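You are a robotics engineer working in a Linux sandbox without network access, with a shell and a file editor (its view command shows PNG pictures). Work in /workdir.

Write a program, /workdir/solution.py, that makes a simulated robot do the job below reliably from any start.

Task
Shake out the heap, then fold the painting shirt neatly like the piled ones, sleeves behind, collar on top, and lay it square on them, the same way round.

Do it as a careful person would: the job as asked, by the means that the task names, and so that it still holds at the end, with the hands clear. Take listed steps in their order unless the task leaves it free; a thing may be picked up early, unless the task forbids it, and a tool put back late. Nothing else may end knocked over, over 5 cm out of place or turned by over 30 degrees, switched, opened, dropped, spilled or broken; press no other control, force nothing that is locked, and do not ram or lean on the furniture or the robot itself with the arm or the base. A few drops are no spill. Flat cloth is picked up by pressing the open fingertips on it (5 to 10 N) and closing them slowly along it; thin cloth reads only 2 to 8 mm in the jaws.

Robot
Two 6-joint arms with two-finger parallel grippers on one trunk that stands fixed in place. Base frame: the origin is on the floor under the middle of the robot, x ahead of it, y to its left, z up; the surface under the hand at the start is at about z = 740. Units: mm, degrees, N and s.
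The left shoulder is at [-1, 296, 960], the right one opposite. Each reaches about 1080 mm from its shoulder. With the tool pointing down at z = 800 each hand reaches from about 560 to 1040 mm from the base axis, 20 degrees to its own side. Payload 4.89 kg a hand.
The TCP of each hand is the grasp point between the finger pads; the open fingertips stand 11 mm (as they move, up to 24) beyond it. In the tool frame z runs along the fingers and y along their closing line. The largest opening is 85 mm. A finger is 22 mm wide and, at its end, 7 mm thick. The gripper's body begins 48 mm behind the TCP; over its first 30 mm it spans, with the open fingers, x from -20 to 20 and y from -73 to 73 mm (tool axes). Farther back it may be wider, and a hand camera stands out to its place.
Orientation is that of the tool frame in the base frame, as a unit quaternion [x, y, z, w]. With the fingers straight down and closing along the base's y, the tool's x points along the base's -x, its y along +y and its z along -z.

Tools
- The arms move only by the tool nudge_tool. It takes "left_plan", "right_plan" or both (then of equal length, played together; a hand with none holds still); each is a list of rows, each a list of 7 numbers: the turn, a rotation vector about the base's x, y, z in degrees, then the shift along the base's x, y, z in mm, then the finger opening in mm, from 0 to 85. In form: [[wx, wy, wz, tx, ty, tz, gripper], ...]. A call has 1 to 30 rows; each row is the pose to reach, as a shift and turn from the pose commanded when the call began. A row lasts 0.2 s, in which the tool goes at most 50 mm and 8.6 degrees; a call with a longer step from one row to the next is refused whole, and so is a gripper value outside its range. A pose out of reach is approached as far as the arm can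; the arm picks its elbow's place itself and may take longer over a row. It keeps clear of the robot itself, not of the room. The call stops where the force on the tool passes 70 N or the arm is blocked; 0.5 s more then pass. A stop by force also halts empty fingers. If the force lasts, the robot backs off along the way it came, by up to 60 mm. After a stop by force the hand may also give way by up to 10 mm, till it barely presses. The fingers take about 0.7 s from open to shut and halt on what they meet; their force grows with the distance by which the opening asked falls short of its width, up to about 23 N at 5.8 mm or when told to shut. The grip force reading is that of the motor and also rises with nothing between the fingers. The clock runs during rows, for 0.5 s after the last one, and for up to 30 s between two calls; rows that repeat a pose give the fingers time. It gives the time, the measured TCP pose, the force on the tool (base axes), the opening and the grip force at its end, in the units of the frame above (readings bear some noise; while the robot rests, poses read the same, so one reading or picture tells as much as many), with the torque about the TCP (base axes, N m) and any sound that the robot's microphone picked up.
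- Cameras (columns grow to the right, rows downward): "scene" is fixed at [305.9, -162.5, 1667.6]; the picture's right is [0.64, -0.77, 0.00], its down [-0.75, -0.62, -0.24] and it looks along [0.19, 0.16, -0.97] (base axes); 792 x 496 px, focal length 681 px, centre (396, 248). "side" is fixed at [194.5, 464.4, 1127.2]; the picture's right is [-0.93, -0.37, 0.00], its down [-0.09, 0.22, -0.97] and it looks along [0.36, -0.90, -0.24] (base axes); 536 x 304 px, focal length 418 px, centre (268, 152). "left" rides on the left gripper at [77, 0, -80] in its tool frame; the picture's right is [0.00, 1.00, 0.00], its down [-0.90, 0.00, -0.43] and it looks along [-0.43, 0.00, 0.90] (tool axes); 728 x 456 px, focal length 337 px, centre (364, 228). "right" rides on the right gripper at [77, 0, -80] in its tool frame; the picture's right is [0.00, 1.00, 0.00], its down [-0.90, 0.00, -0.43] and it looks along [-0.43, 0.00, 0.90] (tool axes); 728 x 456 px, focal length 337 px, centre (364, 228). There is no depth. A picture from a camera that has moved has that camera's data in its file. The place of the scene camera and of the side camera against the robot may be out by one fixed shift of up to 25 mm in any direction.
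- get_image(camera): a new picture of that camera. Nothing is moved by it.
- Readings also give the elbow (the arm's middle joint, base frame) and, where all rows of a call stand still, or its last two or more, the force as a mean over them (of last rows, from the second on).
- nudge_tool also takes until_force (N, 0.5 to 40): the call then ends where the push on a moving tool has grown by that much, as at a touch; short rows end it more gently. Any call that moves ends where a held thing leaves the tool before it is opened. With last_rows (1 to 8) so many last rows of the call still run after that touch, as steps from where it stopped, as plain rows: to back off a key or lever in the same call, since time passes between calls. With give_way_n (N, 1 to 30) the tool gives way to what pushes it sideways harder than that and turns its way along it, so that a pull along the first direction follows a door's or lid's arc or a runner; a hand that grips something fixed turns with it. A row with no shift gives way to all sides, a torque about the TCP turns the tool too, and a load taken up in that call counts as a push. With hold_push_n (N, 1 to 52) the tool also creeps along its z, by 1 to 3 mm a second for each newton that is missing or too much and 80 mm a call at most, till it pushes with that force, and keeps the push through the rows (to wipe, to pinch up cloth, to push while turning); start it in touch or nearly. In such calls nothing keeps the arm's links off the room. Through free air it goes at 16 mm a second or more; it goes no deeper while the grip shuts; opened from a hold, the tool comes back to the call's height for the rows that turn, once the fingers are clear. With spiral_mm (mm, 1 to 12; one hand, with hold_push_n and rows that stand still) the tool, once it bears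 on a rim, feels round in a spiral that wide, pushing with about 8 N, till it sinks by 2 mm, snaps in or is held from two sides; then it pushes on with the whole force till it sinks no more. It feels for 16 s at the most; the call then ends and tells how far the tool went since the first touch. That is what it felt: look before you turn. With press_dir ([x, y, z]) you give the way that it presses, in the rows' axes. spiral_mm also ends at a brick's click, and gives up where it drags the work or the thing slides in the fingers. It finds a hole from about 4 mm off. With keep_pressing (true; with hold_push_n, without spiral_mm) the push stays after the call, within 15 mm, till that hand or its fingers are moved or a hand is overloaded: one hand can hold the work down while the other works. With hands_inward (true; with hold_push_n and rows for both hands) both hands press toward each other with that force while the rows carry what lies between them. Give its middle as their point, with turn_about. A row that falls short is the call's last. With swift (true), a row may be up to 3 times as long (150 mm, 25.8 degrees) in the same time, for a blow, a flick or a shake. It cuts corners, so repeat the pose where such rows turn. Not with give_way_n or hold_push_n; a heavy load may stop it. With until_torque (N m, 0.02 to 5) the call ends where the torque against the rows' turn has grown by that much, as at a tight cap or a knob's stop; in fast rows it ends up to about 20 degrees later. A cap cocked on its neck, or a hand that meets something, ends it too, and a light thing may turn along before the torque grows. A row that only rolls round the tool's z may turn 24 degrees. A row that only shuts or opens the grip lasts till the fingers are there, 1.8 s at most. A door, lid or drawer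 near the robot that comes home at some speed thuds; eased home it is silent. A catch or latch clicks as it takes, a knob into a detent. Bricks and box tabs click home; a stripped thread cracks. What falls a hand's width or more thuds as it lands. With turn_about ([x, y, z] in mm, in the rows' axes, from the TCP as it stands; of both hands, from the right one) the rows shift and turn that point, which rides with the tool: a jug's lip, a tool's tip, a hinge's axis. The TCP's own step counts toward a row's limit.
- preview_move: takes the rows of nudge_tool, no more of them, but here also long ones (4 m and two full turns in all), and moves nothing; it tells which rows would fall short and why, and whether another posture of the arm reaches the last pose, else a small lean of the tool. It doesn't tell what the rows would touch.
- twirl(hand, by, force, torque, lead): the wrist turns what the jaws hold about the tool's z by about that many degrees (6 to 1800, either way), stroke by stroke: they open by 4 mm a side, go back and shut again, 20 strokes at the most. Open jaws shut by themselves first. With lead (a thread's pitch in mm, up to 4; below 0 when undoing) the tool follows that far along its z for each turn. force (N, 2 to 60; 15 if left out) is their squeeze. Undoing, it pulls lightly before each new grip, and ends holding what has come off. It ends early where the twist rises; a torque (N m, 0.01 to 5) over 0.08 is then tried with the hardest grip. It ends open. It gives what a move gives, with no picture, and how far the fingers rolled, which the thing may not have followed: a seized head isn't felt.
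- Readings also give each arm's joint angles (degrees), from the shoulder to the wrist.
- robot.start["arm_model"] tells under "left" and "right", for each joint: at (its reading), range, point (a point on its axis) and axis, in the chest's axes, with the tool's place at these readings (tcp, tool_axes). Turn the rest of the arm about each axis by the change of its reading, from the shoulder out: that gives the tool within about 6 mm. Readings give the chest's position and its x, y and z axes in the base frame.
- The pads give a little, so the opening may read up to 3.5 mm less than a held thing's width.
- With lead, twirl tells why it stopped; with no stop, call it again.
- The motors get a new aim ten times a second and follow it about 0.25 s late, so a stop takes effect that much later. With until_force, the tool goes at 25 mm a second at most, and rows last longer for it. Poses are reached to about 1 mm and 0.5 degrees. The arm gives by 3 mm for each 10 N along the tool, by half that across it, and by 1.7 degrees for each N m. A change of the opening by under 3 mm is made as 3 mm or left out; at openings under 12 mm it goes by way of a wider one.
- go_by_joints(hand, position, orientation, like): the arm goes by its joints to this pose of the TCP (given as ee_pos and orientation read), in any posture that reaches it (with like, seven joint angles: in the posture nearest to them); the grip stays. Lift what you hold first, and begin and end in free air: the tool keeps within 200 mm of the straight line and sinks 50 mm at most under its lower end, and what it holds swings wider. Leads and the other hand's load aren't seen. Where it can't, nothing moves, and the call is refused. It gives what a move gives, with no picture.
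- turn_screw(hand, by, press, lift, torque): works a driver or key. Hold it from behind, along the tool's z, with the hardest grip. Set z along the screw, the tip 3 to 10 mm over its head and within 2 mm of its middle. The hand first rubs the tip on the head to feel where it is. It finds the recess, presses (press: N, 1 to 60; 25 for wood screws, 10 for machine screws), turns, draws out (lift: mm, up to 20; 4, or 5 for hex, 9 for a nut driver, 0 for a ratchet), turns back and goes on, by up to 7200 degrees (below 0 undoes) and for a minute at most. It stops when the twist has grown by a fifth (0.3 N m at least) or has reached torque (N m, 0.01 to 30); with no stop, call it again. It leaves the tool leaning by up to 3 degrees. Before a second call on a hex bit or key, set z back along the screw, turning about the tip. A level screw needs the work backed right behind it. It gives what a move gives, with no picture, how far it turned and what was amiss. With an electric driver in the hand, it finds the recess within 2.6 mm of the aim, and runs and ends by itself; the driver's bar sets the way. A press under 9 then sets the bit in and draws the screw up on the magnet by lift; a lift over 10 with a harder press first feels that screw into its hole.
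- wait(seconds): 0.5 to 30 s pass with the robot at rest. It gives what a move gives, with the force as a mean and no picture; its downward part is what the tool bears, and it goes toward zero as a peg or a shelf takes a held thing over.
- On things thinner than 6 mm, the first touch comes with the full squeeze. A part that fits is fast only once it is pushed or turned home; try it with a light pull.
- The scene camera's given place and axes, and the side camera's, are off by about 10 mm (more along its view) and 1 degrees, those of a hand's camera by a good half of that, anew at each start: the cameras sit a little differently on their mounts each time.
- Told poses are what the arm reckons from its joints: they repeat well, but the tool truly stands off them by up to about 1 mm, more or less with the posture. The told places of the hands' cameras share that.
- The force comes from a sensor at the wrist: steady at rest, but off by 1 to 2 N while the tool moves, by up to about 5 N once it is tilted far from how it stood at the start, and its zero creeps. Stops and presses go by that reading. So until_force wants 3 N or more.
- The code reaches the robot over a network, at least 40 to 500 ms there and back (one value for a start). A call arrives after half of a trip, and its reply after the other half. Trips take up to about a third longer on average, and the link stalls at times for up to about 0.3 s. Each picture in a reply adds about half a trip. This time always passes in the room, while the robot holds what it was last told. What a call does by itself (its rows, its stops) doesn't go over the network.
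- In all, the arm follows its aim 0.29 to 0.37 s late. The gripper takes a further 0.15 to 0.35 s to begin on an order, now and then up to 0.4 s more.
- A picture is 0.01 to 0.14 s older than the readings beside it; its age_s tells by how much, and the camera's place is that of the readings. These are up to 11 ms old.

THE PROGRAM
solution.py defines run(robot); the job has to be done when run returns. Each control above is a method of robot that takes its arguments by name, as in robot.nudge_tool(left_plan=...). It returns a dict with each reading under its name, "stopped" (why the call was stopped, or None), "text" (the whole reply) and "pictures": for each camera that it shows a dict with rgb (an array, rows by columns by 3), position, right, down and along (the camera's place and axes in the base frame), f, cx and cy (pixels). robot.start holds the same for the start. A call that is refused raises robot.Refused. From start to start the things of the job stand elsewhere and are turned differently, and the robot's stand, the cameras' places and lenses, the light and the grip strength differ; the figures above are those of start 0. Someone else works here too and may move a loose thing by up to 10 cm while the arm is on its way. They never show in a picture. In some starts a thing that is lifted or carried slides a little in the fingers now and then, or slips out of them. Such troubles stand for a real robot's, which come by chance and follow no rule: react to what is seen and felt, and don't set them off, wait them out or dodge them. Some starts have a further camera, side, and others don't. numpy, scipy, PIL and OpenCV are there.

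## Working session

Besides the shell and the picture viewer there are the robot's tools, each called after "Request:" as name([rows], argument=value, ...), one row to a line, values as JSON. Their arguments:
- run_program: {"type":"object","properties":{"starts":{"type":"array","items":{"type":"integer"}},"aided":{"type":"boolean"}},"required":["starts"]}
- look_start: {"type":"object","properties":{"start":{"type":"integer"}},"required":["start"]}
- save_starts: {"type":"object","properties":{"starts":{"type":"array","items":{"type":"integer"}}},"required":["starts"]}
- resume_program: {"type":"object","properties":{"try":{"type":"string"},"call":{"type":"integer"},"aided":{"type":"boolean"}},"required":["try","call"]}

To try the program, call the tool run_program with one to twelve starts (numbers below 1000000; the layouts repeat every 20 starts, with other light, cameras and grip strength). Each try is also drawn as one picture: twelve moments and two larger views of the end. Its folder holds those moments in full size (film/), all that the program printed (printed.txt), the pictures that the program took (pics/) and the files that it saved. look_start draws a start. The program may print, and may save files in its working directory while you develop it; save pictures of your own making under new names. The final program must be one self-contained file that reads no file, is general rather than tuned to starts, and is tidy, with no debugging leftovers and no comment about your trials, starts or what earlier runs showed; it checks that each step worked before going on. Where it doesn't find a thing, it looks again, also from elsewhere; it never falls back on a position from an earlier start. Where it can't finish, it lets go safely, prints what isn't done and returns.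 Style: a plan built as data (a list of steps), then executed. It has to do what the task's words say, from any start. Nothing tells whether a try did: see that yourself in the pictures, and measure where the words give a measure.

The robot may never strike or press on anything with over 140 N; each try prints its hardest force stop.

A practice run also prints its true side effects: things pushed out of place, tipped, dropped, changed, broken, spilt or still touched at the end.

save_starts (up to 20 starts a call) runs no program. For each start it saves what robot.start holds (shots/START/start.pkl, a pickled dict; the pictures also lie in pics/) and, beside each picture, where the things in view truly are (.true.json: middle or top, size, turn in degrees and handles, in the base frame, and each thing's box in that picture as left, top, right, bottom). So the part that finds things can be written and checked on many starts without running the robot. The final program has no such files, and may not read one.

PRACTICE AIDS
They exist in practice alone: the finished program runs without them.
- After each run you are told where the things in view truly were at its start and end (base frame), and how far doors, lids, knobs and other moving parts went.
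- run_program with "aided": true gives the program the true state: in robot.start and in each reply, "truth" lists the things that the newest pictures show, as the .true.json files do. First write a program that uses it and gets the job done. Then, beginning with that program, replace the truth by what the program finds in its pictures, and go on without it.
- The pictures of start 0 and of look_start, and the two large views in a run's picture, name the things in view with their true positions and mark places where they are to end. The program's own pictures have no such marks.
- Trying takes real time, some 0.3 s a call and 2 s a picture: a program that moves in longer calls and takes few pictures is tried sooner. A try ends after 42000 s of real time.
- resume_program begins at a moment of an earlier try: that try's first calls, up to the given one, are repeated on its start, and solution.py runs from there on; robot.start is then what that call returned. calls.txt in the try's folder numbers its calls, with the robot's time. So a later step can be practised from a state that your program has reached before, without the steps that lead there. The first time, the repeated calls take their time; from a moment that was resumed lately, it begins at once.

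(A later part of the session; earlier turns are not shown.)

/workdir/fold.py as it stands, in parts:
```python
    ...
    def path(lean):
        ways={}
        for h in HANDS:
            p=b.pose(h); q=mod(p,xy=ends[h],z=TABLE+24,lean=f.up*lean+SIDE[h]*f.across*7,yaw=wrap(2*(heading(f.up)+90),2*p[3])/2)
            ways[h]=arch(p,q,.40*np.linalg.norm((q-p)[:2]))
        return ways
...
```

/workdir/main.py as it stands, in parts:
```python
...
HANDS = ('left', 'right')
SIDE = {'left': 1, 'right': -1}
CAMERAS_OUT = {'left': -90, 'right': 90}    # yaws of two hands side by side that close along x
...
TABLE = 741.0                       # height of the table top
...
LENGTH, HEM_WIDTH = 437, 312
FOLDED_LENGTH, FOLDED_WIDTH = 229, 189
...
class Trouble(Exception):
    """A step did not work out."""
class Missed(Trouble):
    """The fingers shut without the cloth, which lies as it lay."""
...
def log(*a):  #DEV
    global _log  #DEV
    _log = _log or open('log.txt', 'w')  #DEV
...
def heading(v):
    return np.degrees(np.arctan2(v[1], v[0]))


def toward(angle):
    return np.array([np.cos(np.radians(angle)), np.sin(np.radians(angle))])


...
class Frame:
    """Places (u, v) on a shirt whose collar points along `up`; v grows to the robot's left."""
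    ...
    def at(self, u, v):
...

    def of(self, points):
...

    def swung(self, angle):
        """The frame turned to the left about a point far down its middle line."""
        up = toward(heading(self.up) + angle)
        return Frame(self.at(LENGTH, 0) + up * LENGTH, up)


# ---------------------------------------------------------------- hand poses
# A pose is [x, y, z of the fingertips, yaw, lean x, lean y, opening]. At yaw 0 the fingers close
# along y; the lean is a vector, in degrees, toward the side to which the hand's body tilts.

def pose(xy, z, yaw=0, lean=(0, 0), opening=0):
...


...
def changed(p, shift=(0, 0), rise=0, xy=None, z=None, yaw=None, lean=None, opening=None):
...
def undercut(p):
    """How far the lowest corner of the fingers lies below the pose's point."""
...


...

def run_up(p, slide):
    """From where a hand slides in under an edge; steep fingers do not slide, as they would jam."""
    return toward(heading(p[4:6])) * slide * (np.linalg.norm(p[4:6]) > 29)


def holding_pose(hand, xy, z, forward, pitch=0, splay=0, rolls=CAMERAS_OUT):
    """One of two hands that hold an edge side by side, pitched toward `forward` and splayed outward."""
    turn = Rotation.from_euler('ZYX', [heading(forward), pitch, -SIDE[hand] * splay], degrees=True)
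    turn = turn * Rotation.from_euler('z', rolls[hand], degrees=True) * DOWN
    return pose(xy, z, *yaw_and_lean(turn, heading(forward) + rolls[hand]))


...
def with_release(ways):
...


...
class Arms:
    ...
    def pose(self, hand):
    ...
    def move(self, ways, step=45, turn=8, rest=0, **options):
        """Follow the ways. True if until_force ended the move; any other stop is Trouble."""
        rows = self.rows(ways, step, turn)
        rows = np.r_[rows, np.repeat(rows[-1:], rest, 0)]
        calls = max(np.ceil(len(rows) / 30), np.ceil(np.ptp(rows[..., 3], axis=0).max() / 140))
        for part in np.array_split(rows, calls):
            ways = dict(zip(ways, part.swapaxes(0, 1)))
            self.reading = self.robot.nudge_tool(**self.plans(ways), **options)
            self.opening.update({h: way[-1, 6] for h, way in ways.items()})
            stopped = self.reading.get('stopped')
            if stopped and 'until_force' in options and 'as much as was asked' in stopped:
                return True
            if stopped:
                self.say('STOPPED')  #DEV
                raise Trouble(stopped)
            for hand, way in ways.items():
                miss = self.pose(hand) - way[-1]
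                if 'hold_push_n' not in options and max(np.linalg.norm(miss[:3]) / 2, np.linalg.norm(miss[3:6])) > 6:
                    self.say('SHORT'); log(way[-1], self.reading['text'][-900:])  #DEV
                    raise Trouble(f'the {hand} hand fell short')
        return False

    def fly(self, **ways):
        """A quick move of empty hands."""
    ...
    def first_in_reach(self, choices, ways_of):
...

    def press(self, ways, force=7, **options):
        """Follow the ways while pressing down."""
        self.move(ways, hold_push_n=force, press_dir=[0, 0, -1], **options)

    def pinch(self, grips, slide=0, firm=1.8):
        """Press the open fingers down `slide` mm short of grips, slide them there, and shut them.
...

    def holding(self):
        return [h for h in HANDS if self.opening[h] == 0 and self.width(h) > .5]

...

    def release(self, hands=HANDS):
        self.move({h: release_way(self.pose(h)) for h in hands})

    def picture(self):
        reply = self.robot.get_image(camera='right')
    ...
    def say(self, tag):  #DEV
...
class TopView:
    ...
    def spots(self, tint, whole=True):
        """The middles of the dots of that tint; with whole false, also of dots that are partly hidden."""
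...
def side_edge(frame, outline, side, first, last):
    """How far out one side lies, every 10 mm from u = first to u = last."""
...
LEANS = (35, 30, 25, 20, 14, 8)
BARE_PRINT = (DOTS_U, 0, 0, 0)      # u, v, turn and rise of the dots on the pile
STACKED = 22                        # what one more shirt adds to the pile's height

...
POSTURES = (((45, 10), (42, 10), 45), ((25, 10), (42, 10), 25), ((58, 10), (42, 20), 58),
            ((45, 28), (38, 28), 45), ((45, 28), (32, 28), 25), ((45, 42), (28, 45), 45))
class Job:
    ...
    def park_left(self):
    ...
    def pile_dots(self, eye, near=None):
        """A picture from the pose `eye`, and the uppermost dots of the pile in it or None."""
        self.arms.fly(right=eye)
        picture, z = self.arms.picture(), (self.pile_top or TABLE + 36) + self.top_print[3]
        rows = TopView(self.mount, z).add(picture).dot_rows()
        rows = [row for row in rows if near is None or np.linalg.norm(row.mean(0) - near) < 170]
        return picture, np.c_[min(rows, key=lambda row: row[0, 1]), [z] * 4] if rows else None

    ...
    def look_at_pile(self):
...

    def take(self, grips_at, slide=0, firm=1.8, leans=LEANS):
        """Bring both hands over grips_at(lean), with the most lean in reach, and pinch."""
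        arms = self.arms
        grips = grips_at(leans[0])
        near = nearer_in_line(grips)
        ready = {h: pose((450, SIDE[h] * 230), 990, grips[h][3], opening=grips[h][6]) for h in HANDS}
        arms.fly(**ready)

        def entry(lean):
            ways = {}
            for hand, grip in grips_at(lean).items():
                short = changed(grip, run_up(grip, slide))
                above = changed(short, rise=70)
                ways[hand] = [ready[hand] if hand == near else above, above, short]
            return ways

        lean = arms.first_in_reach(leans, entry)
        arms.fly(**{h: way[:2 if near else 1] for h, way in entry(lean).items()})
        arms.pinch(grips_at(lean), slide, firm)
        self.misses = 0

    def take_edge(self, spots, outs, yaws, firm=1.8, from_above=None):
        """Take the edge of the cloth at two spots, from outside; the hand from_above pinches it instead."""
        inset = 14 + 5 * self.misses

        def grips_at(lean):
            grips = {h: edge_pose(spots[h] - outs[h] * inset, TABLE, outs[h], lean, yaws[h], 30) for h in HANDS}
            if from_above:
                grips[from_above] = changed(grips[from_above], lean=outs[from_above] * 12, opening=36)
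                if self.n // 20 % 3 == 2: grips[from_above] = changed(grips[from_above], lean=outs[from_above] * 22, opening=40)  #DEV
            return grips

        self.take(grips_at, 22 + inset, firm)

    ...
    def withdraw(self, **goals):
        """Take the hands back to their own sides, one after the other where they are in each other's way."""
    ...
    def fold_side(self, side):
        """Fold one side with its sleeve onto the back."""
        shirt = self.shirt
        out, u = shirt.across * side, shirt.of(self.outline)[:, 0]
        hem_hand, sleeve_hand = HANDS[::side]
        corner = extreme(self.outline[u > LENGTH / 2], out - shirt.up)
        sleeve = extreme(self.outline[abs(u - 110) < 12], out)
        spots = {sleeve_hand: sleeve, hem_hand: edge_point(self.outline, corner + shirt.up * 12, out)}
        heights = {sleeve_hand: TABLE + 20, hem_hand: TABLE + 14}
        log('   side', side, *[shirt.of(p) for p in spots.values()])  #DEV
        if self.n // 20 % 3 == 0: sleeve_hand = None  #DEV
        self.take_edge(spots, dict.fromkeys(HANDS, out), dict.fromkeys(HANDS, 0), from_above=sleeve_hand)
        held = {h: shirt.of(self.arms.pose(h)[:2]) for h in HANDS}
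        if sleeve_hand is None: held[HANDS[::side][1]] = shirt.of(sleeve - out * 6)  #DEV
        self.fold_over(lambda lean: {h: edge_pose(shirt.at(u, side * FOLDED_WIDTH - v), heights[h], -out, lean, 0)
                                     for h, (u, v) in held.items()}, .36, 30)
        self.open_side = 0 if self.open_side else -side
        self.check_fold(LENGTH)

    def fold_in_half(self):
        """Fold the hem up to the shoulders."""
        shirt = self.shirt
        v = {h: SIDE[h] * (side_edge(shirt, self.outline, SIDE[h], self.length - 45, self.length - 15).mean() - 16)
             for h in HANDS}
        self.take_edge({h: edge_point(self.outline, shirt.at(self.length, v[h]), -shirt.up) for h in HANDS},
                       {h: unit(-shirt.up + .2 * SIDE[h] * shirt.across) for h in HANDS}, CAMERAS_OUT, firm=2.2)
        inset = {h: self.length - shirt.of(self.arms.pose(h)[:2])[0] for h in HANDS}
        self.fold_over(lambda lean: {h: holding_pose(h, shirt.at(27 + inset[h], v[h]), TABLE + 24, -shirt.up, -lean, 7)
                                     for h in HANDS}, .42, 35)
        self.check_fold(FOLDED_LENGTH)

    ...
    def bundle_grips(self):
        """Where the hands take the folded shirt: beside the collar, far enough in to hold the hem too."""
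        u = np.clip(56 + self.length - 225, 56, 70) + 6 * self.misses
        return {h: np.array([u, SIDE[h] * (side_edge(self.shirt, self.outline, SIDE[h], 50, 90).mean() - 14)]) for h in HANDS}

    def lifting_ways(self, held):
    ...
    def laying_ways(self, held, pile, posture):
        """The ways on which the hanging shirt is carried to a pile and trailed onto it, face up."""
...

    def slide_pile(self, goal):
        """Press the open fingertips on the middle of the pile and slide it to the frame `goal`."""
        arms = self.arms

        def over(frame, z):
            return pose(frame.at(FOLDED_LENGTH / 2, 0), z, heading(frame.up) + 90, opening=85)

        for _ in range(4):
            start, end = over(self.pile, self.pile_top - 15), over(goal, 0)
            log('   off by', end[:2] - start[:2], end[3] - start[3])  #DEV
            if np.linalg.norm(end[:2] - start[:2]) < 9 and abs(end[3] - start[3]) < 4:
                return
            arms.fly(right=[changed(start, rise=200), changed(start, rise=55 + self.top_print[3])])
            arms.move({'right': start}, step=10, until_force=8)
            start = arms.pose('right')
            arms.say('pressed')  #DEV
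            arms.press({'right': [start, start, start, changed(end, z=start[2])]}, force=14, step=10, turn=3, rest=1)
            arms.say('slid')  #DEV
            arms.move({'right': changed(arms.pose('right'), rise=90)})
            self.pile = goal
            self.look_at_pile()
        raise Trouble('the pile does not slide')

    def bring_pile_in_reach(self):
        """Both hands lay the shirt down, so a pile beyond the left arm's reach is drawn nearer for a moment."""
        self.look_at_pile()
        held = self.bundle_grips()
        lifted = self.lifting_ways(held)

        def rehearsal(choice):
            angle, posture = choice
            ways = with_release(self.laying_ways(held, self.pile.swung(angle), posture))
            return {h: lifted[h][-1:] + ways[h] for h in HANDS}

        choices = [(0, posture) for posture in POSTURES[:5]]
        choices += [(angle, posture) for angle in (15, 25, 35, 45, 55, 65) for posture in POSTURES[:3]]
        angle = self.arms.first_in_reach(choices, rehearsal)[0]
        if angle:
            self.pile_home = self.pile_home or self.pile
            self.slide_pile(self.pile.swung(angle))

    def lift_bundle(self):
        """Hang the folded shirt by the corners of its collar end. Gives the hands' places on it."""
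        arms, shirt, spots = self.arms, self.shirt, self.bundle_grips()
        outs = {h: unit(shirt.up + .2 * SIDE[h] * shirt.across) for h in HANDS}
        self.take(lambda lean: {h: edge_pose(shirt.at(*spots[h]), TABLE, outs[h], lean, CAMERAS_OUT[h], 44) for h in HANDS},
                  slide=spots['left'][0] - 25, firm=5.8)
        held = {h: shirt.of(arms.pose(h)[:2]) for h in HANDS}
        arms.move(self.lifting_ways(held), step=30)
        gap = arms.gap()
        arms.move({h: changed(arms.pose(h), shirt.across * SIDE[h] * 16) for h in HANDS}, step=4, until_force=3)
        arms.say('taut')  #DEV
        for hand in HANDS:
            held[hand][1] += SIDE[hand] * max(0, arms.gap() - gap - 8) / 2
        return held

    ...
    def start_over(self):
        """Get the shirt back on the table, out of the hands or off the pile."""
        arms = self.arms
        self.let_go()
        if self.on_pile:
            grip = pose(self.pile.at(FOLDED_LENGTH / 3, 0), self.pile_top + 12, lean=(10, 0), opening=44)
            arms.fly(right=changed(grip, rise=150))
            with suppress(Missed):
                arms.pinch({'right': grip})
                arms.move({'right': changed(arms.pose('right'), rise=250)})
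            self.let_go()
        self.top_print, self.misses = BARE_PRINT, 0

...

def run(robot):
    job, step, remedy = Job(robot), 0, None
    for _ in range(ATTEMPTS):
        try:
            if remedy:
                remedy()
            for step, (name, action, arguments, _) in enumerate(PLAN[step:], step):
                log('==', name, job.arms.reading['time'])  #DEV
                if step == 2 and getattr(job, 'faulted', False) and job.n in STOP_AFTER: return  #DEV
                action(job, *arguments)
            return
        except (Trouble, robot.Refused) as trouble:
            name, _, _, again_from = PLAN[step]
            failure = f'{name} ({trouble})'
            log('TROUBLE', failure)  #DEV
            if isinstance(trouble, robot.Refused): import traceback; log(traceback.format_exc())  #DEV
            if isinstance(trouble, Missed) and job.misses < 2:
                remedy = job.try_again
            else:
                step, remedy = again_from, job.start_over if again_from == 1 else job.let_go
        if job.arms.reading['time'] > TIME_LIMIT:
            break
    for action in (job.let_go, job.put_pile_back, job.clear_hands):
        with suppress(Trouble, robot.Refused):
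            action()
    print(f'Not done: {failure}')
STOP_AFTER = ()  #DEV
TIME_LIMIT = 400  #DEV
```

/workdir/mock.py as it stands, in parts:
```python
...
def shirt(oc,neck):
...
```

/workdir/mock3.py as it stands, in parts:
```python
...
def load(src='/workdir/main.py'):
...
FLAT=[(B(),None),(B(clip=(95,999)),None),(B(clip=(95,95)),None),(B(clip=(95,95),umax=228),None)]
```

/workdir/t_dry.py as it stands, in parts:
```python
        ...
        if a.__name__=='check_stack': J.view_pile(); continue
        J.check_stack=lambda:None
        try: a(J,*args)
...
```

View /workdir/tmp/m.png

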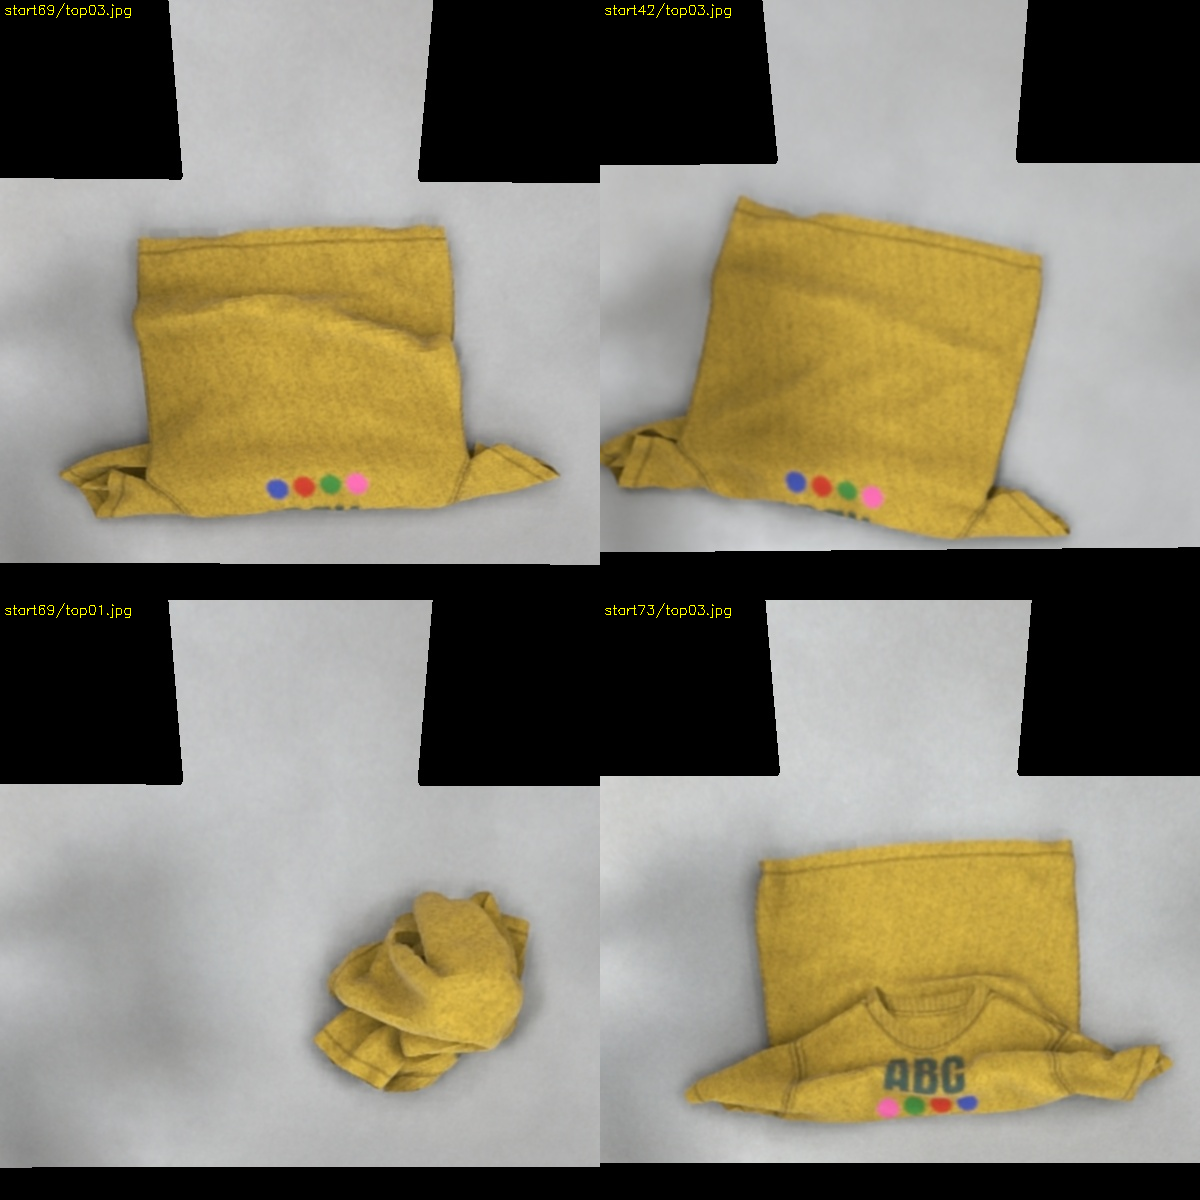

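```bash
cd /workdir && python3 - <<'EOF'
s=open('main.py').read()
def rep(a,b):
    global s
    assert s.count(a)==1,(a,s.count(a))
    s=s.replace(a,b)
def between(a,b,new):
    global s
    i=s.index(a); j=s.index(b,i)
    s=s[:i]+new+s[j:]
between('def run_up(p, slide):','def holding_pose','''def steep(p):
    """Steep fingers jam if they slide or shut while they press on the bare table."""
    return np.linalg.norm(p[4:6]) < 29


def run_up(p, slide):
    """From where a hand slides in under an edge."""
    return toward(heading(p[4:6])) * (0 if steep(p) else slide)


def shutting_way(p):
    """Fingers grow longer as they shut, so steep ones are first lifted just clear of what they press on."""
    lift = max(1.5, LIFT - undercut(p) + undercut(changed(p, opening=0))) if steep(p) else 0
    return [changed(p, rise=lift)] * 2 + [changed(p, rise=lift, opening=0)]
LIFT = 3  #DEV


''')
between('    def press(self, ways','    def holding(self)','''    def pinch(self, grips, slide, least):
        """Press the open fingers down `slide` mm short of grips, slide them there and shut them on `least` mm or more."""
        self.move({h: [changed(p, run_up(p, slide), undercut(p) + rise) for rise in (35, 4)] for h, p in grips.items()})
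        ways = {h: [changed(self.pose(h), -run_up(p, slide) * share) for share in (0, 0, 0, .33, .67, 1)]
                for h, p in grips.items()}
        if any(map(steep, grips.values())):
            self.move(ways, rest=4, hold_push_n=5, press_dir=[0, 0, -1])
            log('      settled', *[f"{self.pose(h)[2]:.1f} {self.reading[h+'_wrist_force'][2]}" for h in grips])  #DEV
            self.move({h: shutting_way(self.pose(h)) for h in grips}, rest=2)
        else:
            self.move({h: way + [changed(way[-1], opening=0)] for h, way in ways.items()}, hold_push_n=7, press_dir=[0, 0, -1])
        self.say('pinched')  #DEV
        if min(map(self.width, grips)) < least:
            raise Missed('the fingers missed the cloth')

''')
rep('''    def release(self, hands=HANDS):
''','''    def release(self, hands=HANDS):
        if min(self.pose(h)[2] for h in hands) < TABLE + 7:
            self.move({h: changed(self.pose(h), rise=7) for h in hands})
''')
rep('''            if stopped:
                self.say('STOPPED')  #DEV
''','''            if stopped and 'left the tool' in stopped and all(self.opening[h] for h in ways):
                self.say('STUCK')  #DEV
                self.move({h: way[-1] for h, way in ways.items()})      # cloth only clung to open fingers
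            elif stopped:
                self.say('STOPPED')  #DEV
''')
rep('''    def take(self, grips_at, slide=0, firm=1.8, leans=LEANS):''','''    def take(self, grips_at, slide=0, least=1.4, leans=LEANS):''')
rep('''        arms.pinch(grips_at(lean), slide, firm)
''','''        arms.pinch(grips_at(lean), slide, least * (1 - .12 * self.misses))
''')
rep('''yaws, firm=1.8, from_above=None):''','''yaws, least=1.4, from_above=None):''')
rep('''        self.take(grips_at, 22 + inset, firm)''','''        self.take(grips_at, 22 + inset, least)''')
rep('''                if self.n // 20 % 3 == 2: grips[from_above] = changed(grips[from_above], lean=outs[from_above] * 22, opening=40)  #DEV
''','''                if self.n // 20 % 2: grips[from_above] = changed(grips[from_above], lean=outs[from_above] * 20, opening=38)  #DEV
''')
rep('''        if self.n // 20 % 3 == 0: sleeve_hand = None  #DEV
''','')
rep('''        if sleeve_hand is None: held[HANDS[::side][1]] = shirt.of(sleeve - out * 6)  #DEV
''','''        held[sleeve_hand][1] -= side * GATHERED
''')
rep('''STACKED = 22 ''','''GATHERED = 25                       # cloth that a pinch from above draws into the jaws
STACKED = 22 ''')
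rep('''CAMERAS_OUT, firm=2.2)''','''CAMERAS_OUT, least=2)''')
rep('''slide=spots['left'][0] - 25, firm=5.8)''','''slide=spots['left'][0] - 25, least=5.5)''')
rep('''        return {h: np.array([u, SIDE[h] * (side_edge(self.shirt, self.outline, SIDE[h], 50, 90).mean() - 14)]) for h in HANDS}
''','''        edges = {h: min(side_edge(self.shirt, self.outline, SIDE[h], 50, 90).mean(), 100) for h in HANDS}
        return {h: np.array([u, SIDE[h] * (edges[h] - 15 - 8 * self.misses)]) for h in HANDS}
''')
between('    def slide_pile(self, goal):','    def bring_pile_in_reach','''    def push_pile(self, angle):
        """Swing the pile round by pushing the foot of its side with the open fingers."""
        side = -np.sign(angle)

        def pusher(share, gap=0, rise=0):
            pile = self.pile.swung(angle * share)
            return pose(pile.at(FOLDED_LENGTH / 2 - 25, side * (FOLDED_WIDTH / 2 + 7 + gap)), TABLE - 6 + rise,
                        heading(pile.up) + 90 * side, pile.across * side * 16, 85)

        self.arms.fly(right=pusher(0, 50, 190))
        self.arms.move({'right': [pusher(0, 45, 30), pusher(0, 35)]})
        self.arms.move({'right': [pusher(share) for share in np.linspace(0, 1, 7)]}, step=14, rest=1)
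        self.arms.say('pushed')  #DEV
        self.arms.move({'right': [pusher(1, 40, 10), pusher(1, 50, 190)]})
        self.pile = self.pile.swung(angle)

    def slide_pile(self, goal):
        """Push the pile till it is seen to stand at the frame `goal`."""
        for _ in range(4):
            self.look_at_pile()
            u, v = self.pile.of(goal.at(FOLDED_LENGTH / 2, 0))
            log('   off by', u - FOLDED_LENGTH / 2, v, heading(goal.up) - heading(self.pile.up))  #DEV
            if abs(v) < 15:
                return
            self.push_pile(heading((LENGTH - u, v)))
        raise Trouble('the pile does not slide')

''')
rep('''np.linalg.norm(row.mean(0) - near) < 170]''','''np.linalg.norm(row.mean(0) - near) < 220]''')
rep('''arms.pinch({'right': grip})''','''arms.pinch({'right': grip}, 0, 1.4)''')
rep('''def run(robot):
    job, step, remedy = Job(robot), 0, None
''','''def bare(job):  #DEV
    global LIFT  #DEV
    arms = job.arms; job.park_left()  #DEV
    for i, LIFT in enumerate((1.5, 2, 3, 1.5, 2)):  #DEV
        grips = {h: pose((330 + 15 * i, 330 if h == 'left' else 100), TABLE + 2, -90, (0, SIDE[h] * 12), 36) for h in HANDS}  #DEV
        if not i: arms.fly(**{h: changed(p, z=1000) for h, p in grips.items()})  #DEV
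        try: arms.pinch(grips, 0, -1); log('BARE', LIFT, 'ok', *[arms.reading[h + '_wrist_force'][2] for h in HANDS])  #DEV
        except Trouble as t: log('BARE', LIFT, 'STOP', str(t)[:90])  #DEV
        arms.move({h: changed(arms.pose(h), rise=10) for h in HANDS})  #DEV
    LIFT = 3; arms.move({h: changed(arms.pose(h), z=1000, opening=85) for h in HANDS}); job.withdraw()  #DEV
def run(robot):
    job, step, remedy = Job(robot), 0, None
    bare(job)  #DEV
''')
rep('TIME_LIMIT = 400  #DEV','TIME_LIMIT = 330  #DEV')
open('main.py','w').write(s)
EOF
grep -n "press(" main.py; sed -i "s/J.check_stack=lambda:None/J.check_stack=lambda:None/" t_dry.py; python3 - <<'EOF'
import sys; sys.path.insert(0,'/workdir')
from mock3 import *
g=load()
m,J=job(g,5,FLAT); g['bare'](J); print(m.t)
EOF
python3 t_dry.py 0 5 6 10 11 16 18 19 2>&1 | cut -c1-220
```

```text
1025:            with suppress(Missed):
1100:        with suppress(Trouble, robot.Refused):
call 3 bare:1072 pinch:286 {'left elbow': (-12, [330, 335, 773])}
call 4 bare:1072 pinch:290 {'left elbow': (-12, [330, 335, 773])}
call 5 bare:1072 pinch:292 {'left elbow': (-11, [330, 335, 774])}
call 6 bare:1074 {'left elbow': (-6, [330, 335, 784])}
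call 7 bare:1072 pinch:286 {'left elbow': (6, [345, 335, 773])}
call 8 bare:1072 pinch:290 {'left elbow': (6, [345, 335, 773])}
call 9 bare:1072 pinch:292 {'left elbow': (7, [345, 335, 775])}
call 10 bare:1074 {'left elbow': (11, [345, 335, 785])}
53.300000000000004
LAYOUT 0
  t 135 home True
LAYOUT 5
  t 137 home True
LAYOUT 6
  t 131 home True
LAYOUT 10
  t 131 home True
LAYOUT 11
call 46 stack:967 release:309 {'left straight': (13, [554, -248, 824])}
  t 133 home True
LAYOUT 16
  t 135 home True
LAYOUT 18
call 51 put_pile_back:990 slide_pile:919 push_pile:905 {'right elbow': (-41, [337, -408, 758])}
call 52 put_pile_back:990 slide_pile:919 push_pile:906 {'right elbow': (-39, [342, -419, 758])}
  t 133 home True
LAYOUT 19
  t 135 home True
```

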